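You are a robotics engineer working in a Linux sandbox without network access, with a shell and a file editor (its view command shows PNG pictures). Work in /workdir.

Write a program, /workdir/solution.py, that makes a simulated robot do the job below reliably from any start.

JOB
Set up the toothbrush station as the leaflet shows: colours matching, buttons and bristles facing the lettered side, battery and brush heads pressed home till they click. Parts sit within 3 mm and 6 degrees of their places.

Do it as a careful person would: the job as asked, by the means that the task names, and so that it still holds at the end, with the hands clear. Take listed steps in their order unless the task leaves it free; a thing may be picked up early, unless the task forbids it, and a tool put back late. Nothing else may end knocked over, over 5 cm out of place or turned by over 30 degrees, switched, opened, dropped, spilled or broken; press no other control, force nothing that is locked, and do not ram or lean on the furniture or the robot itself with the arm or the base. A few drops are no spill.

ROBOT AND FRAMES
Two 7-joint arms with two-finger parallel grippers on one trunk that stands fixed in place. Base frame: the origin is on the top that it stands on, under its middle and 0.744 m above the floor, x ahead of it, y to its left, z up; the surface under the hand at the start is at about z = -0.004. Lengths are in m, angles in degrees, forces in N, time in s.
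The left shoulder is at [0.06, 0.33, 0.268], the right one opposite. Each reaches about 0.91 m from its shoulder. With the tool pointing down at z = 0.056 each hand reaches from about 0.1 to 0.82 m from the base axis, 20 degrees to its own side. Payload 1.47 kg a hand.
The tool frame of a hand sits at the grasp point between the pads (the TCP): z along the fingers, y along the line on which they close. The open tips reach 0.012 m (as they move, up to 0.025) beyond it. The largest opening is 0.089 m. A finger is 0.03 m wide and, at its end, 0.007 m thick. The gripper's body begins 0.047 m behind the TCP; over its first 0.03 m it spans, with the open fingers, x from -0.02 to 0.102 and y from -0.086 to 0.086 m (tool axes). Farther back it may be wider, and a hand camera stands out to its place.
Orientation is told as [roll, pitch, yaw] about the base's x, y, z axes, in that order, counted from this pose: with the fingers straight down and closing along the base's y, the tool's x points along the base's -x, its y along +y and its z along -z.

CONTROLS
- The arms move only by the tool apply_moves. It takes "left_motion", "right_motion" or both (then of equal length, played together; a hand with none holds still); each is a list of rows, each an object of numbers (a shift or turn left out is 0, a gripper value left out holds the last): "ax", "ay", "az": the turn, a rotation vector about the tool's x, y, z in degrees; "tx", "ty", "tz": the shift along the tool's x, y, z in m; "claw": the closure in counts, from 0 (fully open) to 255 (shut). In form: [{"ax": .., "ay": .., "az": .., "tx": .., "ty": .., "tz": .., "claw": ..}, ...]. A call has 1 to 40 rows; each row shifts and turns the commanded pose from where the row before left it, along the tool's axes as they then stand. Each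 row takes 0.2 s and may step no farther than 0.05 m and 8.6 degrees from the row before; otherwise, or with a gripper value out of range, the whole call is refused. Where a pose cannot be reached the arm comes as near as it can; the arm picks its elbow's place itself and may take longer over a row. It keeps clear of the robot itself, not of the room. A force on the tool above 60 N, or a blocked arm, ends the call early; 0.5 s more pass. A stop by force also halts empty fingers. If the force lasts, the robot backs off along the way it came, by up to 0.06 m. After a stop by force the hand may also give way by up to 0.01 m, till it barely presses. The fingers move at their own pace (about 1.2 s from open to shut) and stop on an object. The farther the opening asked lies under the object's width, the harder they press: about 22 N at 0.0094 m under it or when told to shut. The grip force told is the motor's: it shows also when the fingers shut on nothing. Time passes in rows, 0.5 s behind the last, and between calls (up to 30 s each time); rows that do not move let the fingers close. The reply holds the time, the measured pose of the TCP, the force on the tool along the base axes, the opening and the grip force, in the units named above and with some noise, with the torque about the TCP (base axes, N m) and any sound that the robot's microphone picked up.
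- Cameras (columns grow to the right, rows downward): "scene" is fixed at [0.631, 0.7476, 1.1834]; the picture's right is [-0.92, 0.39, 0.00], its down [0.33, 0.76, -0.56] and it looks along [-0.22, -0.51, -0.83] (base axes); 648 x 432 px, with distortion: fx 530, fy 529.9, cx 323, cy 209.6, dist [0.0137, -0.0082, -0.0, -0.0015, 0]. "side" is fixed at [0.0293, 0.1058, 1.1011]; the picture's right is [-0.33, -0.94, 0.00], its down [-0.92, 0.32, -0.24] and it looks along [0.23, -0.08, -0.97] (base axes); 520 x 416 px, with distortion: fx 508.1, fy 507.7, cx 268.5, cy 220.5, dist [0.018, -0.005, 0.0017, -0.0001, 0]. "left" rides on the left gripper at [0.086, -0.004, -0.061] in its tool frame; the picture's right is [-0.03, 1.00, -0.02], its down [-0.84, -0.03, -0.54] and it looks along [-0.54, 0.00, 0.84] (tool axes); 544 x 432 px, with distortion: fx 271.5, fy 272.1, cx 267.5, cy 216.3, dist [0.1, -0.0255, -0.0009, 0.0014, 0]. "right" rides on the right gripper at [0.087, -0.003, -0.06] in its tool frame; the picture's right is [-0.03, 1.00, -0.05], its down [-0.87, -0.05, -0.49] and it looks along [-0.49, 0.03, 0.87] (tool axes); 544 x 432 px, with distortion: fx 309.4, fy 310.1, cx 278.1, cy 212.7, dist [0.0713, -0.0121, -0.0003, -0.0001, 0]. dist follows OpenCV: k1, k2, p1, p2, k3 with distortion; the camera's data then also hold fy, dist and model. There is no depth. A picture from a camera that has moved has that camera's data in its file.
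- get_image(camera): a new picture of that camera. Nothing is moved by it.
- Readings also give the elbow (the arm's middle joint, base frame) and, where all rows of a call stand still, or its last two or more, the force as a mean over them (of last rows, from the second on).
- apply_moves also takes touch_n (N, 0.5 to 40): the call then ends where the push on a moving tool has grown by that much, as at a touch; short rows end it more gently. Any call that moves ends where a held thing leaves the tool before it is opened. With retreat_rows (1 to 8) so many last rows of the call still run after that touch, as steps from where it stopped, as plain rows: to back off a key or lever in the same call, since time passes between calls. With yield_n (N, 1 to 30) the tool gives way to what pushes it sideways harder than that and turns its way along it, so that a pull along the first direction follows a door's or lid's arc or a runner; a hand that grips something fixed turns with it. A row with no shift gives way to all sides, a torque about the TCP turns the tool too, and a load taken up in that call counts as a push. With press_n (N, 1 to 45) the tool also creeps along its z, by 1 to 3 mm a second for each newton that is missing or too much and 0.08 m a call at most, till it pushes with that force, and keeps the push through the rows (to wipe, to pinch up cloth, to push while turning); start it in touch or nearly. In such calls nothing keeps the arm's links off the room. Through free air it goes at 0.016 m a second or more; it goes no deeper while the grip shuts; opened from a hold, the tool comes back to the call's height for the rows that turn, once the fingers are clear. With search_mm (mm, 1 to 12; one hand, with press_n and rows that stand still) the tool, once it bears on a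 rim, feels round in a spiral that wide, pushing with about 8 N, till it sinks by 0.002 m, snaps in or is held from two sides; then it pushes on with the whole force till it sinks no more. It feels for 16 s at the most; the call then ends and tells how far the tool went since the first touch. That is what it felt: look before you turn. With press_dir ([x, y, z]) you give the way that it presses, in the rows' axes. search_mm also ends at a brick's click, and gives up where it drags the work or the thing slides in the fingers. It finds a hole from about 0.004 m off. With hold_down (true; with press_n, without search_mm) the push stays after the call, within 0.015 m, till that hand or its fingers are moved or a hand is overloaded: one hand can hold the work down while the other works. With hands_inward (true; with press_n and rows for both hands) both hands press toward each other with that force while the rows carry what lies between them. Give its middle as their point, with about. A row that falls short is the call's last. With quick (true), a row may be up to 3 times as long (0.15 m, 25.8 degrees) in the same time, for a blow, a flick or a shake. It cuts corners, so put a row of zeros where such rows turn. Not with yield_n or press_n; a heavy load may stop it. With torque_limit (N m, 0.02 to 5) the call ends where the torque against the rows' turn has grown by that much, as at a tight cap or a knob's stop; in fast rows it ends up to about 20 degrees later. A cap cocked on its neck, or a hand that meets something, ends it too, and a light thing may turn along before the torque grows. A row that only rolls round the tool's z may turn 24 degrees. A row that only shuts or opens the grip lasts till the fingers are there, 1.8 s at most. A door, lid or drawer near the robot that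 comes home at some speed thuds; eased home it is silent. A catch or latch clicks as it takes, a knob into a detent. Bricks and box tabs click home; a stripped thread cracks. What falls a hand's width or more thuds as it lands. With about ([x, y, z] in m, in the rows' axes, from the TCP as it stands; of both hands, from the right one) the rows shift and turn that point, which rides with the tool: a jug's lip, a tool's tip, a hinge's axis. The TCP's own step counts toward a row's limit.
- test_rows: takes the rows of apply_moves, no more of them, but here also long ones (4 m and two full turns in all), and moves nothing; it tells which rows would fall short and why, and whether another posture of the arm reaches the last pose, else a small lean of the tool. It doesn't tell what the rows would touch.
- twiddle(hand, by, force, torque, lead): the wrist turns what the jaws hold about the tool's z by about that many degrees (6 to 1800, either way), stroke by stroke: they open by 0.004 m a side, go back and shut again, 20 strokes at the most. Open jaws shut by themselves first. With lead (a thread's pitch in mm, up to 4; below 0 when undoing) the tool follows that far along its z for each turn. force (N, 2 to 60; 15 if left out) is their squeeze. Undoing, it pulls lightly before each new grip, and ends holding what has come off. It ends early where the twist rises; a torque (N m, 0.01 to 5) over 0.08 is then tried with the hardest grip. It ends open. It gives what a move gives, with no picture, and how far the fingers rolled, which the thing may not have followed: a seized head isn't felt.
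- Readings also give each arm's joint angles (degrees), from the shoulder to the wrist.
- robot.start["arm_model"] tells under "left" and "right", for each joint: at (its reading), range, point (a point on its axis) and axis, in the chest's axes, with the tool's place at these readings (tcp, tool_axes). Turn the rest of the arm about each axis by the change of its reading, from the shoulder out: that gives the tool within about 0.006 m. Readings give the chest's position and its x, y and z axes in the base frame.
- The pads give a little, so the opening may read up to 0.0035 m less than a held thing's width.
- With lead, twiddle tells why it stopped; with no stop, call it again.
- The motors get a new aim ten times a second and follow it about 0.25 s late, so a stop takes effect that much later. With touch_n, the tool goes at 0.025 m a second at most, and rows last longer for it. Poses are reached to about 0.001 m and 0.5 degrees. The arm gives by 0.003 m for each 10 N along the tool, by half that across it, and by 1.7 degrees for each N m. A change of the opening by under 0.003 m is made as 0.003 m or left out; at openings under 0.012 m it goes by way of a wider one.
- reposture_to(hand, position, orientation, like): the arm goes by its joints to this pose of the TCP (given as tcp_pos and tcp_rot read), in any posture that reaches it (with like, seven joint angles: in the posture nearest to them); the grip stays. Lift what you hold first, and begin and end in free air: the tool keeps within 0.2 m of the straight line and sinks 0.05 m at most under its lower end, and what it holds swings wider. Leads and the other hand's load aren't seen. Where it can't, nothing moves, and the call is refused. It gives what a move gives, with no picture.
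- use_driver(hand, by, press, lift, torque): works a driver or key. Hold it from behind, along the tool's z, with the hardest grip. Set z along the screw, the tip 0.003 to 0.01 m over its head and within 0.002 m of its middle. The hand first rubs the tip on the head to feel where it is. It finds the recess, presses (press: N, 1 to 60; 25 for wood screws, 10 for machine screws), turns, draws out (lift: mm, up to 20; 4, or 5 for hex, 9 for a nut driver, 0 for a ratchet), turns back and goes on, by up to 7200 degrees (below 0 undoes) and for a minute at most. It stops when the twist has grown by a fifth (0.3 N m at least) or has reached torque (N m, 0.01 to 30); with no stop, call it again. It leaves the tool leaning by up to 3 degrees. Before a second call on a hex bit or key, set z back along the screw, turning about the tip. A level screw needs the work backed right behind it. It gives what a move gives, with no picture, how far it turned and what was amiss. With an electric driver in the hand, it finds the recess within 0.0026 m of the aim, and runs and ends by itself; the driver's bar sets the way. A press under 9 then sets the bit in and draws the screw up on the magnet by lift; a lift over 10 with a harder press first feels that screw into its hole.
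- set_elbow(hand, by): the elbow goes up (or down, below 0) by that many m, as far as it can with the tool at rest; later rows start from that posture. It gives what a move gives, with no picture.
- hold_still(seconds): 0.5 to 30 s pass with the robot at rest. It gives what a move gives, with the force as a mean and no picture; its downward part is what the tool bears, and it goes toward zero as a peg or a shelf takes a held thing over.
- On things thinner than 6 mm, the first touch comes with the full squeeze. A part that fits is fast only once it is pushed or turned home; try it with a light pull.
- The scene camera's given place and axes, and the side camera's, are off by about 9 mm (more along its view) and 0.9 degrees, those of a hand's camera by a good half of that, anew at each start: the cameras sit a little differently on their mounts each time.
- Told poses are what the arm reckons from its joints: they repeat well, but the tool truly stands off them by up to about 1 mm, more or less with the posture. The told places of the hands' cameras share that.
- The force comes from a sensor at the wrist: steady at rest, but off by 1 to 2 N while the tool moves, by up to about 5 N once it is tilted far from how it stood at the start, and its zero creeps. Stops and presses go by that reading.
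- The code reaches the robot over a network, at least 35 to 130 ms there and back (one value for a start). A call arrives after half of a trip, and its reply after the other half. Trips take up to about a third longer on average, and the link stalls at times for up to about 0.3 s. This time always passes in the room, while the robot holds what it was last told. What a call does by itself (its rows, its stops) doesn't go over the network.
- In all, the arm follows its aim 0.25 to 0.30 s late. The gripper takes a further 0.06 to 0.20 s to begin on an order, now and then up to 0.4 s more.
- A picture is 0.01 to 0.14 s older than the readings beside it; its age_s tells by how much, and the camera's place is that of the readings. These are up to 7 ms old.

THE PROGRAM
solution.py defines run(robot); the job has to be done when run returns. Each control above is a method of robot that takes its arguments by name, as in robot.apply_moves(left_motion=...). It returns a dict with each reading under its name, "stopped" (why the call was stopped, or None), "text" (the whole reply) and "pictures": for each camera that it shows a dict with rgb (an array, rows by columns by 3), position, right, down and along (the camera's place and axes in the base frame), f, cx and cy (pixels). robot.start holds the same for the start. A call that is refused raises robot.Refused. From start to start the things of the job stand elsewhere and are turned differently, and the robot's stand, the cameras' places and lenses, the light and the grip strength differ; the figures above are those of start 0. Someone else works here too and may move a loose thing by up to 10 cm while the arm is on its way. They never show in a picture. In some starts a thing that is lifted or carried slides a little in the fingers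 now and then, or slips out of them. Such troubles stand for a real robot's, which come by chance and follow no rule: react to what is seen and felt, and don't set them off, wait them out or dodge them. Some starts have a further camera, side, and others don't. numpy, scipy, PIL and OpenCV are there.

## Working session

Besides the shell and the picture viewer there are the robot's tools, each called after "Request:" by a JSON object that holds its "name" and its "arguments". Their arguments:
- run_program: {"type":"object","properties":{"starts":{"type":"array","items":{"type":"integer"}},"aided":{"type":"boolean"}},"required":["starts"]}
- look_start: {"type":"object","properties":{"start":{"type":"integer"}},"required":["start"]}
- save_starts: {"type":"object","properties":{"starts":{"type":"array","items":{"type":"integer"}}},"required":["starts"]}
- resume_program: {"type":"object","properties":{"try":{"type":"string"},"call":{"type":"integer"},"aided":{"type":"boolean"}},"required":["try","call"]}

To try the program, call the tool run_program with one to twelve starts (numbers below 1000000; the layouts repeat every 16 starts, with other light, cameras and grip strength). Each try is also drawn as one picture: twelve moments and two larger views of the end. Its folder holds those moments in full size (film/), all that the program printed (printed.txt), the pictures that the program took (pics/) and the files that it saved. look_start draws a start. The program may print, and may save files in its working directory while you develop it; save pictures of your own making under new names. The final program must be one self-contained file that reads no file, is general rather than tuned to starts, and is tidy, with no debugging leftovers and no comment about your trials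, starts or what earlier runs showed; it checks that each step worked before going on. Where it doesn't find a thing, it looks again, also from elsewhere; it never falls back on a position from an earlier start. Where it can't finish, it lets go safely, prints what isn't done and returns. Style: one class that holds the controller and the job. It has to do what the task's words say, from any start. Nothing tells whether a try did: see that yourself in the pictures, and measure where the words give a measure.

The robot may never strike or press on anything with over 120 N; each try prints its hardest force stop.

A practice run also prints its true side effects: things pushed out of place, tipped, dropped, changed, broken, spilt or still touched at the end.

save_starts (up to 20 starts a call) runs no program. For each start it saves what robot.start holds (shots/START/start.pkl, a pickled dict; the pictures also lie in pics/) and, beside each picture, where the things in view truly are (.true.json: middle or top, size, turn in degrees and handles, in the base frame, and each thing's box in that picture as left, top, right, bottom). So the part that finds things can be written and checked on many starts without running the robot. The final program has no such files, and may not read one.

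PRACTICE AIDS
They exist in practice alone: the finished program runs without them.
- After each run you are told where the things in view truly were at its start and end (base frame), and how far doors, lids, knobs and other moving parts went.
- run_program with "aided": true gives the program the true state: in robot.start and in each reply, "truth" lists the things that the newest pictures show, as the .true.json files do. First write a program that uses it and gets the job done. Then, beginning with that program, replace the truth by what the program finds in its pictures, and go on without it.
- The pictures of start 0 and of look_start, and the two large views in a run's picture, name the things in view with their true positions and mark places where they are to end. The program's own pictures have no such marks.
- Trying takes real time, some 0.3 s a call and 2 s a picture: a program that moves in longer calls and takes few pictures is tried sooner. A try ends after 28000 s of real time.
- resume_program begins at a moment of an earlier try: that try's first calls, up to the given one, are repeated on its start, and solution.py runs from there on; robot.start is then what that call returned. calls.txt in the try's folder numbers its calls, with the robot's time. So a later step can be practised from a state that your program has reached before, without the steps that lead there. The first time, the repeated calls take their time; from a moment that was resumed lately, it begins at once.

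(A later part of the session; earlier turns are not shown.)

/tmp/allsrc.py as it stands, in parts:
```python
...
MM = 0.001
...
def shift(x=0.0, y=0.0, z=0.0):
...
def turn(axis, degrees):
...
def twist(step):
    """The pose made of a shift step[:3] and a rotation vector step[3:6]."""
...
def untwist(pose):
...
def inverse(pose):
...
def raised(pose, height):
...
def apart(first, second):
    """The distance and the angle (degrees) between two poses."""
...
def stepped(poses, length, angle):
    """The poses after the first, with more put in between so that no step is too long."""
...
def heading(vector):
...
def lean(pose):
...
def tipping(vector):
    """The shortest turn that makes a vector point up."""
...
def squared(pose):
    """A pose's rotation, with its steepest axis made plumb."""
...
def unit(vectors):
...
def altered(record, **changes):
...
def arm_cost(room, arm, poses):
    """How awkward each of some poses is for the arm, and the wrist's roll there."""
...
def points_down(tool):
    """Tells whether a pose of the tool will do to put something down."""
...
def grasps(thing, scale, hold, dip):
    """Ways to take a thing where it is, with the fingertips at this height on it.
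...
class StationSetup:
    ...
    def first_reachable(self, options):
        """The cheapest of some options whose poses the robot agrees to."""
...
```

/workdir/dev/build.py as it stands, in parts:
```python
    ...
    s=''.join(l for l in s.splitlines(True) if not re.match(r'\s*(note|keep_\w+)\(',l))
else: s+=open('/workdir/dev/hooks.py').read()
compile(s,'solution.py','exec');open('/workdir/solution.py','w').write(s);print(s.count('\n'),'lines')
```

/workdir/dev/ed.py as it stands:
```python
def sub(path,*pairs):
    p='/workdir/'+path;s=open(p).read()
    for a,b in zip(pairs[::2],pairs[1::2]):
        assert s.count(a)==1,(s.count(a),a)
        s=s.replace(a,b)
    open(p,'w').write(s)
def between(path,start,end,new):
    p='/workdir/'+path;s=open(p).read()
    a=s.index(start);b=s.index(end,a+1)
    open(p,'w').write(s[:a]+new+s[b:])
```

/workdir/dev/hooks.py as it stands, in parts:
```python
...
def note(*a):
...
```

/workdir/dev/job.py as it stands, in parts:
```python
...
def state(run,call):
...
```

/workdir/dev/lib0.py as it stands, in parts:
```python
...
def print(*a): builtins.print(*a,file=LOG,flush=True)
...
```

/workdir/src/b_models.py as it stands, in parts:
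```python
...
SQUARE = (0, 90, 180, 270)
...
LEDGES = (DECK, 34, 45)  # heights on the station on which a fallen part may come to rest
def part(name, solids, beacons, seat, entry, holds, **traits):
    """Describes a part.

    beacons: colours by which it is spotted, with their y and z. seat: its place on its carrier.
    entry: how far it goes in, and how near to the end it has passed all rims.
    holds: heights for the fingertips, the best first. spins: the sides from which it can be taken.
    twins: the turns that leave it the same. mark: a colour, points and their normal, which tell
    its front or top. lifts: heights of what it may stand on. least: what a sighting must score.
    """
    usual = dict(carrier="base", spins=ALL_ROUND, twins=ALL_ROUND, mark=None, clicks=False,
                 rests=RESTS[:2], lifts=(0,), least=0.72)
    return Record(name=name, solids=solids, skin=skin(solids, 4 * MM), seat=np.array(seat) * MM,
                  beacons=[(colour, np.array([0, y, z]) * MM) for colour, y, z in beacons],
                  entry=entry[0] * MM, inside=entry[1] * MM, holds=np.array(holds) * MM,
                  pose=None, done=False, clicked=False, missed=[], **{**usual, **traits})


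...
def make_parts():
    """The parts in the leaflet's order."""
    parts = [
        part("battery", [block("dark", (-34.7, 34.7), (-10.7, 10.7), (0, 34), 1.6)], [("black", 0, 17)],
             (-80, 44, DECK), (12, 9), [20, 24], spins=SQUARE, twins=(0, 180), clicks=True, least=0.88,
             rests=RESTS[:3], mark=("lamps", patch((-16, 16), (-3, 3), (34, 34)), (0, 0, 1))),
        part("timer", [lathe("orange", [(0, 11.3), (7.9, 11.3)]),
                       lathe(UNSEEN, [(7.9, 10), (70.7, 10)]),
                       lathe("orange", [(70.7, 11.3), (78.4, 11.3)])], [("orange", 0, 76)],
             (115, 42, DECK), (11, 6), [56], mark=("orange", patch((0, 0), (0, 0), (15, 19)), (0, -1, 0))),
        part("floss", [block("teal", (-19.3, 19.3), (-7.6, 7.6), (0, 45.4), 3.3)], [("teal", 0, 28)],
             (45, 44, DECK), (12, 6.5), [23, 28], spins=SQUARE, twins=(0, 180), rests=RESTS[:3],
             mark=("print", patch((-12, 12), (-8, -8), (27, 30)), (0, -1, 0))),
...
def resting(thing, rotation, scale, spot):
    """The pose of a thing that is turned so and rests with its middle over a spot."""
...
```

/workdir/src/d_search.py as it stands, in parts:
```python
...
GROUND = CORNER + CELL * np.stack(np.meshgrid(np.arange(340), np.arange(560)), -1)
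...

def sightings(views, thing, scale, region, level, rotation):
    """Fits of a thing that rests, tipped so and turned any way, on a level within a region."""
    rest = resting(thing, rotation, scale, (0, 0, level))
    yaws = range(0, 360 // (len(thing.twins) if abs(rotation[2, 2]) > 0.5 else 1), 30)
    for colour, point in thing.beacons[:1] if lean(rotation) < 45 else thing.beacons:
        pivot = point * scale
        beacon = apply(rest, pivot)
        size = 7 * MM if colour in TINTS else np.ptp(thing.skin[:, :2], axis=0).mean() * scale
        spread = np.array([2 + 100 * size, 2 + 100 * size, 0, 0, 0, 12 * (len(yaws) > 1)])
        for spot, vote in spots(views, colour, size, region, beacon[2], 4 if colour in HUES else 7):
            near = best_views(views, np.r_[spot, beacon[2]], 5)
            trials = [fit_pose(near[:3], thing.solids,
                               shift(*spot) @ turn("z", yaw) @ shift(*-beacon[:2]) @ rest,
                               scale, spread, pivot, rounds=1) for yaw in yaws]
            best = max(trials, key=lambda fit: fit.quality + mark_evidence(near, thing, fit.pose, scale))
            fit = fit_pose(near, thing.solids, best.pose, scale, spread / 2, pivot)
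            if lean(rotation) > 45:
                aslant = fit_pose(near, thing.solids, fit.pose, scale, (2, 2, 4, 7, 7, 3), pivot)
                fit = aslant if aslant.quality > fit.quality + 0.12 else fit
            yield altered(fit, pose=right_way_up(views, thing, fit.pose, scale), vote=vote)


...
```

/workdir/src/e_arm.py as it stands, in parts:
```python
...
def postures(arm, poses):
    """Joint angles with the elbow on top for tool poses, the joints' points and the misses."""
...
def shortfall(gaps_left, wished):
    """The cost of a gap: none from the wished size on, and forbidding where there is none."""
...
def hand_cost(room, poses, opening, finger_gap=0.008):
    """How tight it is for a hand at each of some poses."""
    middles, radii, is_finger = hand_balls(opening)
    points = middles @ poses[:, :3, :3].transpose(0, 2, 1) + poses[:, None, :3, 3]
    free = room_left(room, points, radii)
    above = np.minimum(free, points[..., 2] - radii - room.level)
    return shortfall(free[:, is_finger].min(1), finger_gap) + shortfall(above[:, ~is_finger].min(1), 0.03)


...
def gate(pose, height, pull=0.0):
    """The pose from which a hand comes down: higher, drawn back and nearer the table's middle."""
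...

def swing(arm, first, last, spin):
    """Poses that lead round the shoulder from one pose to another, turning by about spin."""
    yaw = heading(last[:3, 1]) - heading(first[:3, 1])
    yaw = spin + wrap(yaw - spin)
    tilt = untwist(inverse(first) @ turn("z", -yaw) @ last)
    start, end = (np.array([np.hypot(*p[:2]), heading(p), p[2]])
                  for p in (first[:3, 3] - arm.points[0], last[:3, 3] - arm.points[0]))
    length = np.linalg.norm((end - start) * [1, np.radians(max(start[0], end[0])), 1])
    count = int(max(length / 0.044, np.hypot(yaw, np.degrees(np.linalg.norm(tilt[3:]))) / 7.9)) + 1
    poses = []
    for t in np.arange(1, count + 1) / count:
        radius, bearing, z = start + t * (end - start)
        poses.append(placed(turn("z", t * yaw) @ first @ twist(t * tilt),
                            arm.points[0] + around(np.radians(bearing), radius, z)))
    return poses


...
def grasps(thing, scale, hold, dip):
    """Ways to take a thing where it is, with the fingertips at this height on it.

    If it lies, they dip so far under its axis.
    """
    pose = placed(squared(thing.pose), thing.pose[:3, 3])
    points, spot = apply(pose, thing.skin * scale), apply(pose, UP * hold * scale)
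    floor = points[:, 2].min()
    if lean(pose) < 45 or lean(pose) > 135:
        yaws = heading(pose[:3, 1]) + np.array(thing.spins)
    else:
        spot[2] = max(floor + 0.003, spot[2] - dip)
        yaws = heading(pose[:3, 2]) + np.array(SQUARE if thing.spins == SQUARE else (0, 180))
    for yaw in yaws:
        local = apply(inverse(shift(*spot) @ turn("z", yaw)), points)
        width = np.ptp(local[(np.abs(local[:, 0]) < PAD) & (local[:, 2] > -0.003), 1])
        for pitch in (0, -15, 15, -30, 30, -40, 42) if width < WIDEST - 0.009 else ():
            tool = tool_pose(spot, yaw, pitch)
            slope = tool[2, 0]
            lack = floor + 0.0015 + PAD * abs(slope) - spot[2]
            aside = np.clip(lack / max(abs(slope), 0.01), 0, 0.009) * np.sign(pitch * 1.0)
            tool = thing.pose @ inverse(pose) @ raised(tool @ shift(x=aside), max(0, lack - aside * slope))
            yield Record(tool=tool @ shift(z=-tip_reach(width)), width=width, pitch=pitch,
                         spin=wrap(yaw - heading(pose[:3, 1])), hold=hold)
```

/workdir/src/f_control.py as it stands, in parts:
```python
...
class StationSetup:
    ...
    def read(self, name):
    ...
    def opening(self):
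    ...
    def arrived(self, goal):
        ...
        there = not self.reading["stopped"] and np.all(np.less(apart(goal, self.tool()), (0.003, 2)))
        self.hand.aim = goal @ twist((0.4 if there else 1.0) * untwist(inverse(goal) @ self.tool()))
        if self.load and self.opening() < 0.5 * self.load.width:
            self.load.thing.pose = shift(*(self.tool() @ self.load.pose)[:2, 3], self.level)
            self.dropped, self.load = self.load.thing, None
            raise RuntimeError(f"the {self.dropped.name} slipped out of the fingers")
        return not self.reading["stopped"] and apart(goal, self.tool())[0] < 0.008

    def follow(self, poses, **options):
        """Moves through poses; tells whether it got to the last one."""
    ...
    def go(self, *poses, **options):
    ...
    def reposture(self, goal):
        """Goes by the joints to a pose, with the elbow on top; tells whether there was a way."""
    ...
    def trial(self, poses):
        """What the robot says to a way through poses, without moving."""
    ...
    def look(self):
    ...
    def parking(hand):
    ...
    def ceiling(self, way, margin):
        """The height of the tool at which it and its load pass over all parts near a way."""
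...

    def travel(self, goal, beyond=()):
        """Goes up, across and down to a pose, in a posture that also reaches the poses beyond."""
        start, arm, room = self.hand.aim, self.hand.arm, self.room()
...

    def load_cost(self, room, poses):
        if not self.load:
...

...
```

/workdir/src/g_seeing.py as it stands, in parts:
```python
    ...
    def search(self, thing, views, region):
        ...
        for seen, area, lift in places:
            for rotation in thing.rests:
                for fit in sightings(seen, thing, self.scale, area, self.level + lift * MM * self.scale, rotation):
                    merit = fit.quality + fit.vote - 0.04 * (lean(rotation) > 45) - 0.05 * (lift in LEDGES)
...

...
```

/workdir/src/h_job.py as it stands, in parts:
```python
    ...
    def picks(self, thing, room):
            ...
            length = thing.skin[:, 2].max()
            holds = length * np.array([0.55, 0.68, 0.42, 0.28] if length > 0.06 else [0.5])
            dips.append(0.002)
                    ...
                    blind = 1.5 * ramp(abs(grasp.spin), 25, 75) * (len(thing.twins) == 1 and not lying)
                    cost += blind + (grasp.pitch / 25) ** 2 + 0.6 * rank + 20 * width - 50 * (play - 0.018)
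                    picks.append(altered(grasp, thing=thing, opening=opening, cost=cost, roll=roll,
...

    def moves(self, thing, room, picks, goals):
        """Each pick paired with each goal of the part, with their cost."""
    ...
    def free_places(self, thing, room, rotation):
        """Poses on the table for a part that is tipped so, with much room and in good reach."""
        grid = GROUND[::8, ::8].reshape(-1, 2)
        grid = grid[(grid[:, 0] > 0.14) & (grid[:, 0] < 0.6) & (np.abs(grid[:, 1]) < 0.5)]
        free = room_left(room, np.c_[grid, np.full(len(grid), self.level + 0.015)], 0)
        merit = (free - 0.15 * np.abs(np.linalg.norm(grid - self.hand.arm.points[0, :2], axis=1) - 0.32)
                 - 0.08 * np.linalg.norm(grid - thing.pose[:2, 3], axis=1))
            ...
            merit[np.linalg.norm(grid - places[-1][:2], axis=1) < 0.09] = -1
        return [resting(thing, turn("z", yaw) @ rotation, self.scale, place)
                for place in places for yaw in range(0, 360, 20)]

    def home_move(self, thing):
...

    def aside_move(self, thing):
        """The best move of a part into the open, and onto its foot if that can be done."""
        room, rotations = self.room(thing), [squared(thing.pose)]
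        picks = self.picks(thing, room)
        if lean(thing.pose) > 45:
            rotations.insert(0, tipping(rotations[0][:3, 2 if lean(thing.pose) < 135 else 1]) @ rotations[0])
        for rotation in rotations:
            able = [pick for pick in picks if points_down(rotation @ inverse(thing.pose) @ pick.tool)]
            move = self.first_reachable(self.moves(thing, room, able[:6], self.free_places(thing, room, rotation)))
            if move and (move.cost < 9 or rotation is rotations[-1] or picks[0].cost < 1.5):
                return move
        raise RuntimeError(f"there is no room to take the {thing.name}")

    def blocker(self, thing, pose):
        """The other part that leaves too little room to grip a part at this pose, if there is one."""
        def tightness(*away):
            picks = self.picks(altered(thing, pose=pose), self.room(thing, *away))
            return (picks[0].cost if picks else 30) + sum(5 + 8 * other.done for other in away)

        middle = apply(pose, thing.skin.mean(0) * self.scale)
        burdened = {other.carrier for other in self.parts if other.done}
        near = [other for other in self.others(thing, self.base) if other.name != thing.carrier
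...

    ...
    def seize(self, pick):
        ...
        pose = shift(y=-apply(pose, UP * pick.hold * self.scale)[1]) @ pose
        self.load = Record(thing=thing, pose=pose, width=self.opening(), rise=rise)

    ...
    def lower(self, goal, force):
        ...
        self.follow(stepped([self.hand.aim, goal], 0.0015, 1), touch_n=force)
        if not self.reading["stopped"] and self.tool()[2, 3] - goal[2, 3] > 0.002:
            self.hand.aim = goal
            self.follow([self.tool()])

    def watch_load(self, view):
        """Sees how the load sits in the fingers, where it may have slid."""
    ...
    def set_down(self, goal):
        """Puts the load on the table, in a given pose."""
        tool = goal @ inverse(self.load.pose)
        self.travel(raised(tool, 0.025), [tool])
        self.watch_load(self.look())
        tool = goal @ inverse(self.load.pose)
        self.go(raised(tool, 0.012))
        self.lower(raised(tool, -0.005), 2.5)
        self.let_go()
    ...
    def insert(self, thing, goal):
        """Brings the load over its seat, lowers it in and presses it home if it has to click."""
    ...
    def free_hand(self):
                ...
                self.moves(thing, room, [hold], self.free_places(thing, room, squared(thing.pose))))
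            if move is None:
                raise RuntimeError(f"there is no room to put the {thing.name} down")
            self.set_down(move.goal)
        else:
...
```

```bash
cd /workdir && cat > /tmp/e1.py <<'E'
import sys;sys.path.insert(0,'/workdir/dev')
from ed import *
sub('src/b_models.py','(12, 9), [20, 24]','(12, 11), [20, 24]')
sub('src/d_search.py',
'''def sightings(views, thing, scale, region, level, rotation):
    """Fits of a thing that rests, tipped so and turned any way, on a level within a region."""''',
'''def sightings(views, thing, scale, region, level, rotation, uneven):
    """Fits of a thing that rests, tipped so and turned any way, on a level within a region.

    Where the thing or the ground is uneven, it may lie aslant.
    """''',
'''            if lean(rotation) > 45:
                aslant''','''            if uneven and lean(rotation) > 45:
                aslant''')
sub('src/g_seeing.py',
'''            for rotation in thing.rests:
                for fit in sightings(seen, thing, self.scale, area, self.level + lift * MM * self.scale, rotation):''',
'''            level, uneven = self.level + lift * MM * self.scale, lift in LEDGES or thing.spins != SQUARE
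            for rotation in thing.rests:
                for fit in sightings(seen, thing, self.scale, area, level, rotation, uneven):''')
sub('src/e_arm.py',
'above = np.minimum(free, points[..., 2] - radii - room.level)','above = np.minimum(free, points[..., 2] - radii - room.level) - 0.004',
'shortfall(above[:, ~is_finger].min(1), 0.03)','shortfall(above[:, ~is_finger].min(1), 0.025)',
'(0, -15, 15, -30, 30, -40, 42)','(0, -15, 15, -30, 30, -36, 42, 53)',
'''def swing(arm''','''def within_reach(arm, pose):
    """A pose, drawn toward the shoulder if the arm would be too stretched there."""
    inward = unit((arm.points[0] - pose[:3, 3]) * [1, 1, 0])
    trials = np.array([shift(*pull * inward) @ pose for pull in np.arange(0, 0.3, 0.015)])
    joints, _, miss = postures(arm, trials)
    return trials[np.argmax((miss < 0.003) & (joints[:, 3] > 42))]


def swing(arm''')
sub('src/f_control.py',
'''        self.hand.aim = goal @ twist((0.4 if there else 1.0) * untwist(inverse(goal) @ self.tool()))
        if self.load and self.opening() < 0.5 * self.load.width:
            self.load.thing.pose = shift(*(self.tool() @ self.load.pose)[:2, 3], self.level)
            self.dropped, self.load = self.load.thing, None
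            raise RuntimeError(f"the {self.dropped.name} slipped out of the fingers")
        return not self.reading["stopped"] and apart(goal, self.tool())[0] < 0.008
''','''        bearing = not self.reading["stopped"] and np.linalg.norm(self.read("wrist_force")) > 7
        share = 0.0 if bearing else 0.4 if there else 1.0
        self.hand.aim = goal @ twist(share * untwist(inverse(goal) @ self.tool()))
        if self.load:
            self.check_grip()
        return not self.reading["stopped"] and apart(goal, self.tool())[0] < 0.008

    def check_grip(self):
        """Notices by the opening if the load has slid far or is gone."""
        load, width = self.load, self.load.width
        load.width = self.opening()
        if load.width < 0.5 * width:
            load.thing.pose = shift(*(self.tool() @ load.pose)[:2, 3], self.level)
            self.dropped, self.load = load.thing, None
            raise RuntimeError(f"the {load.thing.name} slipped out of the fingers")
        if load.width < width - 0.002:
            raise RuntimeError(f"the {load.thing.name} slid in the fingers")
''')
between('src/f_control.py','    def travel(','    def load_cost','''    def route(self, goal, spin):
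        """The poses between the way up from where the hand is and the way down to a goal."""
        start, arm, room = self.hand.aim, self.hand.arm, self.room()
        lowest = self.ceiling([start, *swing(arm, start, goal, spin)], 0.15)
        best, least = None, np.inf
        for extra, pull in itertools.product((0, 0.05, 0.1, 0.17, 0.25), (0, 0.06, 0.12)):
            if (cost := 3 * extra + 4 * pull) < least:
                first, last = (within_reach(arm, gate(pose, lowest + extra, pull)) for pose in (start, goal))
                across = [first, *swing(arm, first, last, spin)]
                legs = stepped([start, first], 0.02, 9) + stepped([goal, last], 0.02, 9)
                cost += (hand_cost(room, np.array(legs), self.opening()).max()
                         + hand_cost(room, np.array(across), self.opening(), 0.025).max()
                         + self.load_cost(room, across + legs))
                if cost < least:
                    best, least = across, cost
        note("travel", round(least, 1), best[0][2, 3].round(3), "spin", round(spin))
        return best

    def travel(self, goal, beyond=()):
        """Goes up, across and down to a pose, in a posture that also reaches the poses beyond."""
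        arm, joints = self.hand.arm, self.read("joint angles")
        usual, wanted = postures(arm, np.array([self.hand.aim, goal]))[0]
        way = self.route(goal, arm.side * (wanted - joints) @ [-1, 0, -1, 0, 0, 0, 1])
        strayed = np.abs(usual - joints).max() > (55 if self.load else 30)
        if strayed or "short" in self.trial([*way, goal, *beyond]):
            height = min(self.ceiling(way, 0.25), 0.3)
            first, middle, last = (within_reach(arm, raised(pose, 0.05 + max(0, height - pose[2, 3])))
                                   for pose in (way[0], way[len(way) // 2], way[-1]))
            self.go(way[0], first)
            there = self.reposture(last) or any(self.reposture(halt) and self.reposture(last)
                                                for halt in (middle, raised(self.parking(self.hand), 0.05)))
            way = way[-1:]
            if not there or "short" in self.trial([*way, goal, *beyond]):
                self.out_of_reach.append([goal, *beyond][-1])
                raise RuntimeError("the arm does not reach its goal")
        if self.load:
            self.go(*way)
            self.go(goal, touch_n=6)
        else:
            self.go(*way, goal)

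''')
sub('src/h_job.py',
'if length > 0.06 else [0.5])','if length > 0.06 else [0.5, 0.66])',
'(grasp.pitch / 25) ** 2','(grasp.pitch / (40 if lying else 25)) ** 2',
'''        return [resting(thing, turn("z", yaw) @ rotation, self.scale, place)
                for place in places for yaw in range(0, 360, 20)]
''','''        poses = [resting(thing, turn("z", yaw) @ rotation, self.scale, place)
                 for place in places for yaw in range(0, 360, 20)]
        return [pose for pose in poses
                if abs(pose[2, 2]) > 0.5 or pose[:2, 2] @ unit(shoulder - pose[:2, 3]) > 0.3]
''',
'''        """Poses on the table for a part that is tipped so, with much room and in good reach."""
        grid = GROUND[::8, ::8].reshape(-1, 2)''','''        """Poses on the table for a part that is tipped so, with much room and in good reach.

        A lying part has its top toward the shoulder, from where it is easily stood up.
        """
        grid, shoulder = GROUND[::8, ::8].reshape(-1, 2), self.hand.arm.points[0, :2]''',
'np.linalg.norm(grid - self.hand.arm.points[0, :2], axis=1)','np.linalg.norm(grid - shoulder, axis=1)',
'able[:6]','able[:14]',
'width=self.opening(), rise=rise)','origin=thing.pose, width=self.opening(), rise=rise)',
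'''        if not self.reading["stopped"] and self.tool()[2, 3] - goal[2, 3] > 0.002:
            self.hand.aim = goal
            self.follow([self.tool()])''','''        if self.tool()[2, 3] - self.hand.aim[2, 3] > 0.002:
            self.follow([self.tool()])''',
'''        self.travel(raised(tool, 0.025), [tool])
        self.watch_load(self.look())
        tool = goal @ inverse(self.load.pose)
        self.go(raised(tool, 0.012))
''','''        self.travel(raised(tool, 0.045), [tool])
        self.watch_load(self.look())
        tool = goal @ inverse(self.load.pose)
        self.follow([raised(tool, 0.035), raised(tool, 0.012)], touch_n=4)
''',
'''            if move is None:
                raise RuntimeError(f"there is no room to put the {thing.name} down")
            self.set_down(move.goal)''','''            self.set_down(move.goal if move else self.load.origin)''')
E
python /tmp/e1.py && python dev/build.py && cat > dev/t30.py <<'E'
from job import *
import time
J,D=state('012_start2',280)
t=J.things['battery'];p0=squared(t.pose)
for hand,xy in (('left',(0.44,0.14)),('right',(0.48,-0.317)),('right',(0.23,-0.325))):
  J.hand=J.hands[hand]
  for yaw in range(0,360,45):
    t.pose=resting(t,turn('z',yaw)@p0,J.scale,(*xy,J.level));t0=time.time()
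    try: m=J.aside_move(t);print(hand,xy,round(heading(t.pose[:3,2])),round(m.cost,1),m.pitch,round(m.hold,3),round(lean(m.goal)),round(time.time()-t0,1),end=' | ')
    except RuntimeError as e: print(e,end=' | ')
  print()
E
cd dev; python t30.py
```

```text
1872 lines
left (0.44, 0.14) -132 0.6 0 0.017 90 10.9 | left (0.44, 0.14) -87 5.3 -30 0.022 0 8.1 | left (0.44, 0.14) -42 0.9 0 0.017 90 6.9 | left (0.44, 0.14) 3 0.8 0 0.017 90 5.3 | left (0.44, 0.14) 48 8.1 -30 0.017 0 5.0 | left (0.44, 0.14) 93 0.6 0 0.017 90 4.8 | left (0.44, 0.14) 138 0.6 0 0.017 90 3.5 | left (0.44, 0.14) -177 0.6 0 0.017 90 7.3 | 
right (0.48, -0.317) -132 2.3 -30 0.017 90 3.6 | right (0.48, -0.317) -87 3.1 -30 0.017 90 2.9 | right (0.48, -0.317) -42 1.4 -30 0.017 90 3.2 | right (0.48, -0.317) 3 1.9 -30 0.017 90 2.7 | right (0.48, -0.317) 48 6.0 -30 0.017 0 4.5 | right (0.48, -0.317) 93 6.3 53 0.022 0 4.6 | right (0.48, -0.317) 138 1.5 -30 0.017 90 2.5 | right (0.48, -0.317) -177 1.8 -30 0.017 90 2.8 | 
there is no room to take the battery | right (0.23, -0.325) -87 7.2 42 0.017 90 2.6 | there is no room to take the battery | right (0.23, -0.325) 3 6.6 -36 0.017 90 2.7 | there is no room to take the battery | right (0.23, -0.325) 93 7.9 42 0.017 90 6.3 | there is no room to take the battery | right (0.23, -0.325) -177 4.4 42 0.022 90 2.9 | 
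```

```bash
cd /workdir && cat > dev/t30.py <<'E'
from job import *
J,D=state('012_start2',280)
t=J.things['battery'];p0=squared(t.pose)
for hand,xy,yaws in (('left',(0.44,0.14),(0,225,270,315)),('right',(0.48,-0.317),(270,315))):
  J.hand=J.hands[hand]
  for yaw in yaws:
    t.pose=resting(t,turn('z',yaw)@p0,J.scale,(*xy,J.level));room=J.room(t)
    rot=squared(t.pose);rot=tipping(rot[:3,2])@rot
    print(hand,round(heading(t.pose[:3,2])),end=': ')
    for g in grasps(t,J.scale,0.0224,0.008):
        if points_down(rot@inverse(t.pose)@g.tool):
            p=g.tool[None];a=raised(p,.04);w=gate(a[0],a[0][2,3]+.08)[None]
            print(g.pitch,[round(float(hand_cost(room,x,g.width+.009)[0])) for x in (p,a,w)],round(float(arm_cost(room,J.hand.arm,p)[0][0])),end='; ')
    print()
E
cd dev; python t30.py; python v.py 012_start2 map 1
```

```text
left -132: 30 [0, 0, 0] 1; 42 [0, 0, 0] 1; 53 [25, 0, 0] 1; -30 [28, 0, 0] 1; -36 [30, 1, 0] 1; 
left 93: 30 [4, 2, 0] 1; 42 [36, 30, 0] 1; 53 [49, 41, 2] 1; -30 [29, 29, 1] 1; -36 [30, 30, 0] 1; 
left 138: 30 [0, 0, 0] 22; 42 [0, 0, 0] 60; 53 [34, 2, 1] 73; -30 [0, 0, 0] 23; -36 [2, 0, 2] 56; 
left -177: 30 [0, 0, 0] 3; 42 [0, 0, 0] 3; 53 [2, 0, 0] 60; -30 [26, 0, 0] 3; -36 [29, 1, 0] 3; 
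right 138: 30 [55, 59, 31] 38; 42 [53, 58, 0] 5; 53 [35, 33, 0] 3; -30 [55, 59, 31] 38; -36 [58, 56, 30] 30; 
right -177: 30 [83, 85, 83] 20; 42 [81, 78, 69] 31; 53 [81, 81, 65] 45; -30 [83, 85, 83] 23; -36 [82, 83, 76] 27; 
```

View /workdir/viz/v.png

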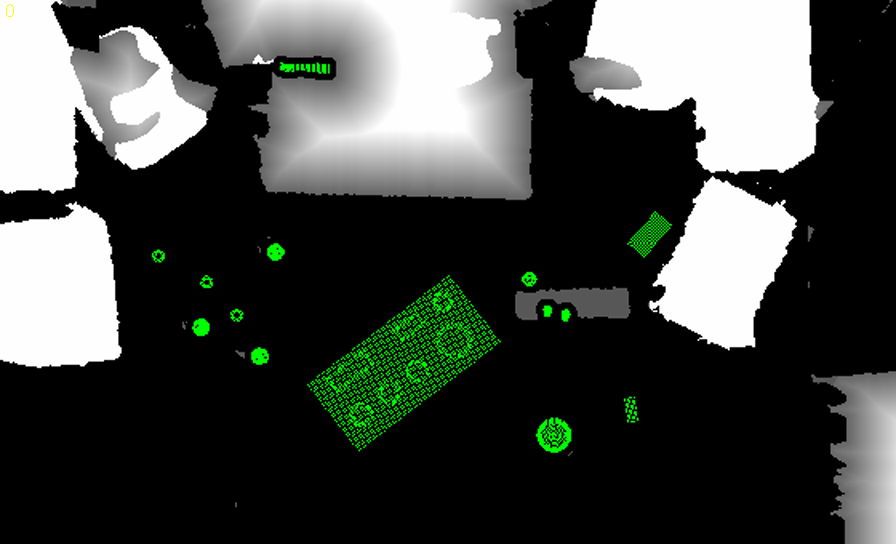

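```bash
cd /workdir && cat > /tmp/e2.py <<'E'
import sys;sys.path.insert(0,'/workdir/dev')
from ed import *
sub('src/b_models.py','clicked=False, missed=[]','clicked=False, shifted=False, missed=[]')
sub('src/h_job.py',
'''        poses = [resting(thing, turn("z", yaw) @ rotation, self.scale, place)
                 for place in places for yaw in range(0, 360, 20)]
        return [pose for pose in poses
                if abs(pose[2, 2]) > 0.5 or pose[:2, 2] @ unit(shoulder - pose[:2, 3]) > 0.3]
''','''        return [resting(thing, turn("z", yaw) @ rotation, self.scale, place)
                for place in places for yaw in range(0, 360, 20)]
''',
'''        """Poses on the table for a part that is tipped so, with much room and in good reach.

        A lying part has its top toward the shoulder, from where it is easily stood up.
        """
''','''        """Poses on the table for a part that is tipped so, with much room and in good reach."""
''',
'(np.abs(grid[:, 1]) < 0.5)]','(np.abs(grid[:, 1] - 0.64 * shoulder[1]) < 0.295)]')
between('src/h_job.py','    def aside_move(','    def blocker','''    def aside_move(self, thing):
        """The best move of a part into the open: onto its foot, or else to where it can be stood up."""
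        room, rotation = self.room(thing), squared(thing.pose)
        picks, places, move = self.picks(thing, room), self.free_places(thing, room, rotation), None
        if lean(rotation) > 45 and picks:
            upright = tipping(rotation[:3, 2 if lean(rotation) < 135 else 1]) @ rotation
            later = [altered(grasp, cost=0, roll=0) for grasp in grasps(thing, self.scale, picks[0].hold, 0.008)
                     if grasp.pitch in (-30, 53)]
            now, later = ([pick for pick in group if points_down(upright @ inverse(thing.pose) @ pick.tool)]
                          for group in (picks, later))
            move = self.first_reachable(self.moves(thing, room, now[:14], self.free_places(thing, room, upright)))
            if move and (move.cost < 9 or thing.shifted):
                return move
            later = sorted(self.moves(thing, room, later, places), key=lambda move: move.cost)
            places, thing.shifted = [move.goal for move in later[:8]] or places, True
        move = self.first_reachable(self.moves(thing, room, picks[:8], places)) or move
        if move is None:
            raise RuntimeError(f"there is no room to take the {thing.name}")
        return move

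''')
E
python /tmp/e2.py && python dev/build.py && cat > dev/t30.py <<'E'
from job import *
import time
J,D=state('012_start2',82)
t=J.things['battery'];p0=squared(t.pose)
for hand,xy in (('left',(0.44,0.14)),('right',(0.48,-0.317))):
  J.hand=J.hands[hand]
  for yaw in range(0,360,90):
    t.pose=resting(t,turn('z',yaw)@p0,J.scale,(*xy,J.level));t0=time.time();t.shifted=False
    for k in range(3):
      try: m=J.aside_move(t);print(round(m.cost,1),m.pitch,round(m.hold,3),m.goal[:2,3].round(2),round(lean(m.goal)),end=' > ');t.pose=m.goal
      except RuntimeError as e: print(e,end=' | ');break
      if lean(t.pose)<10: break
    print(round(time.time()-t0))
E
cd dev; python t30.py
```

```text
1874 lines
1.0 0 0.017 [ 0.15 -0.03] 90 > 4.6 -30 0.022 [0.42 0.16] 0 > 16
0.6 0 0.017 [0.41 0.17] 90 > 4.7 -30 0.022 [0.42 0.16] 0 > 14
7.7 -30 0.017 [0.36 0.22] 0 > 8
1.0 0 0.017 [ 0.15 -0.03] 90 > 5.3 -30 0.017 [0.42 0.16] 0 > 11
7.6 -30 0.022 [ 0.45 -0.17] 90 > 6.1 -30 0.022 [ 0.28 -0.16] 0 > 8
3.8 -30 0.017 [ 0.51 -0.27] 90 > 6.0 -30 0.022 [ 0.16 -0.04] 0 > 9
6.0 -30 0.022 [ 0.18 -0.48] 0 > 7
1.4 -30 0.017 [ 0.53 -0.27] 90 > 6.8 -30 0.017 [ 0.16 -0.04] 0 > 9
```

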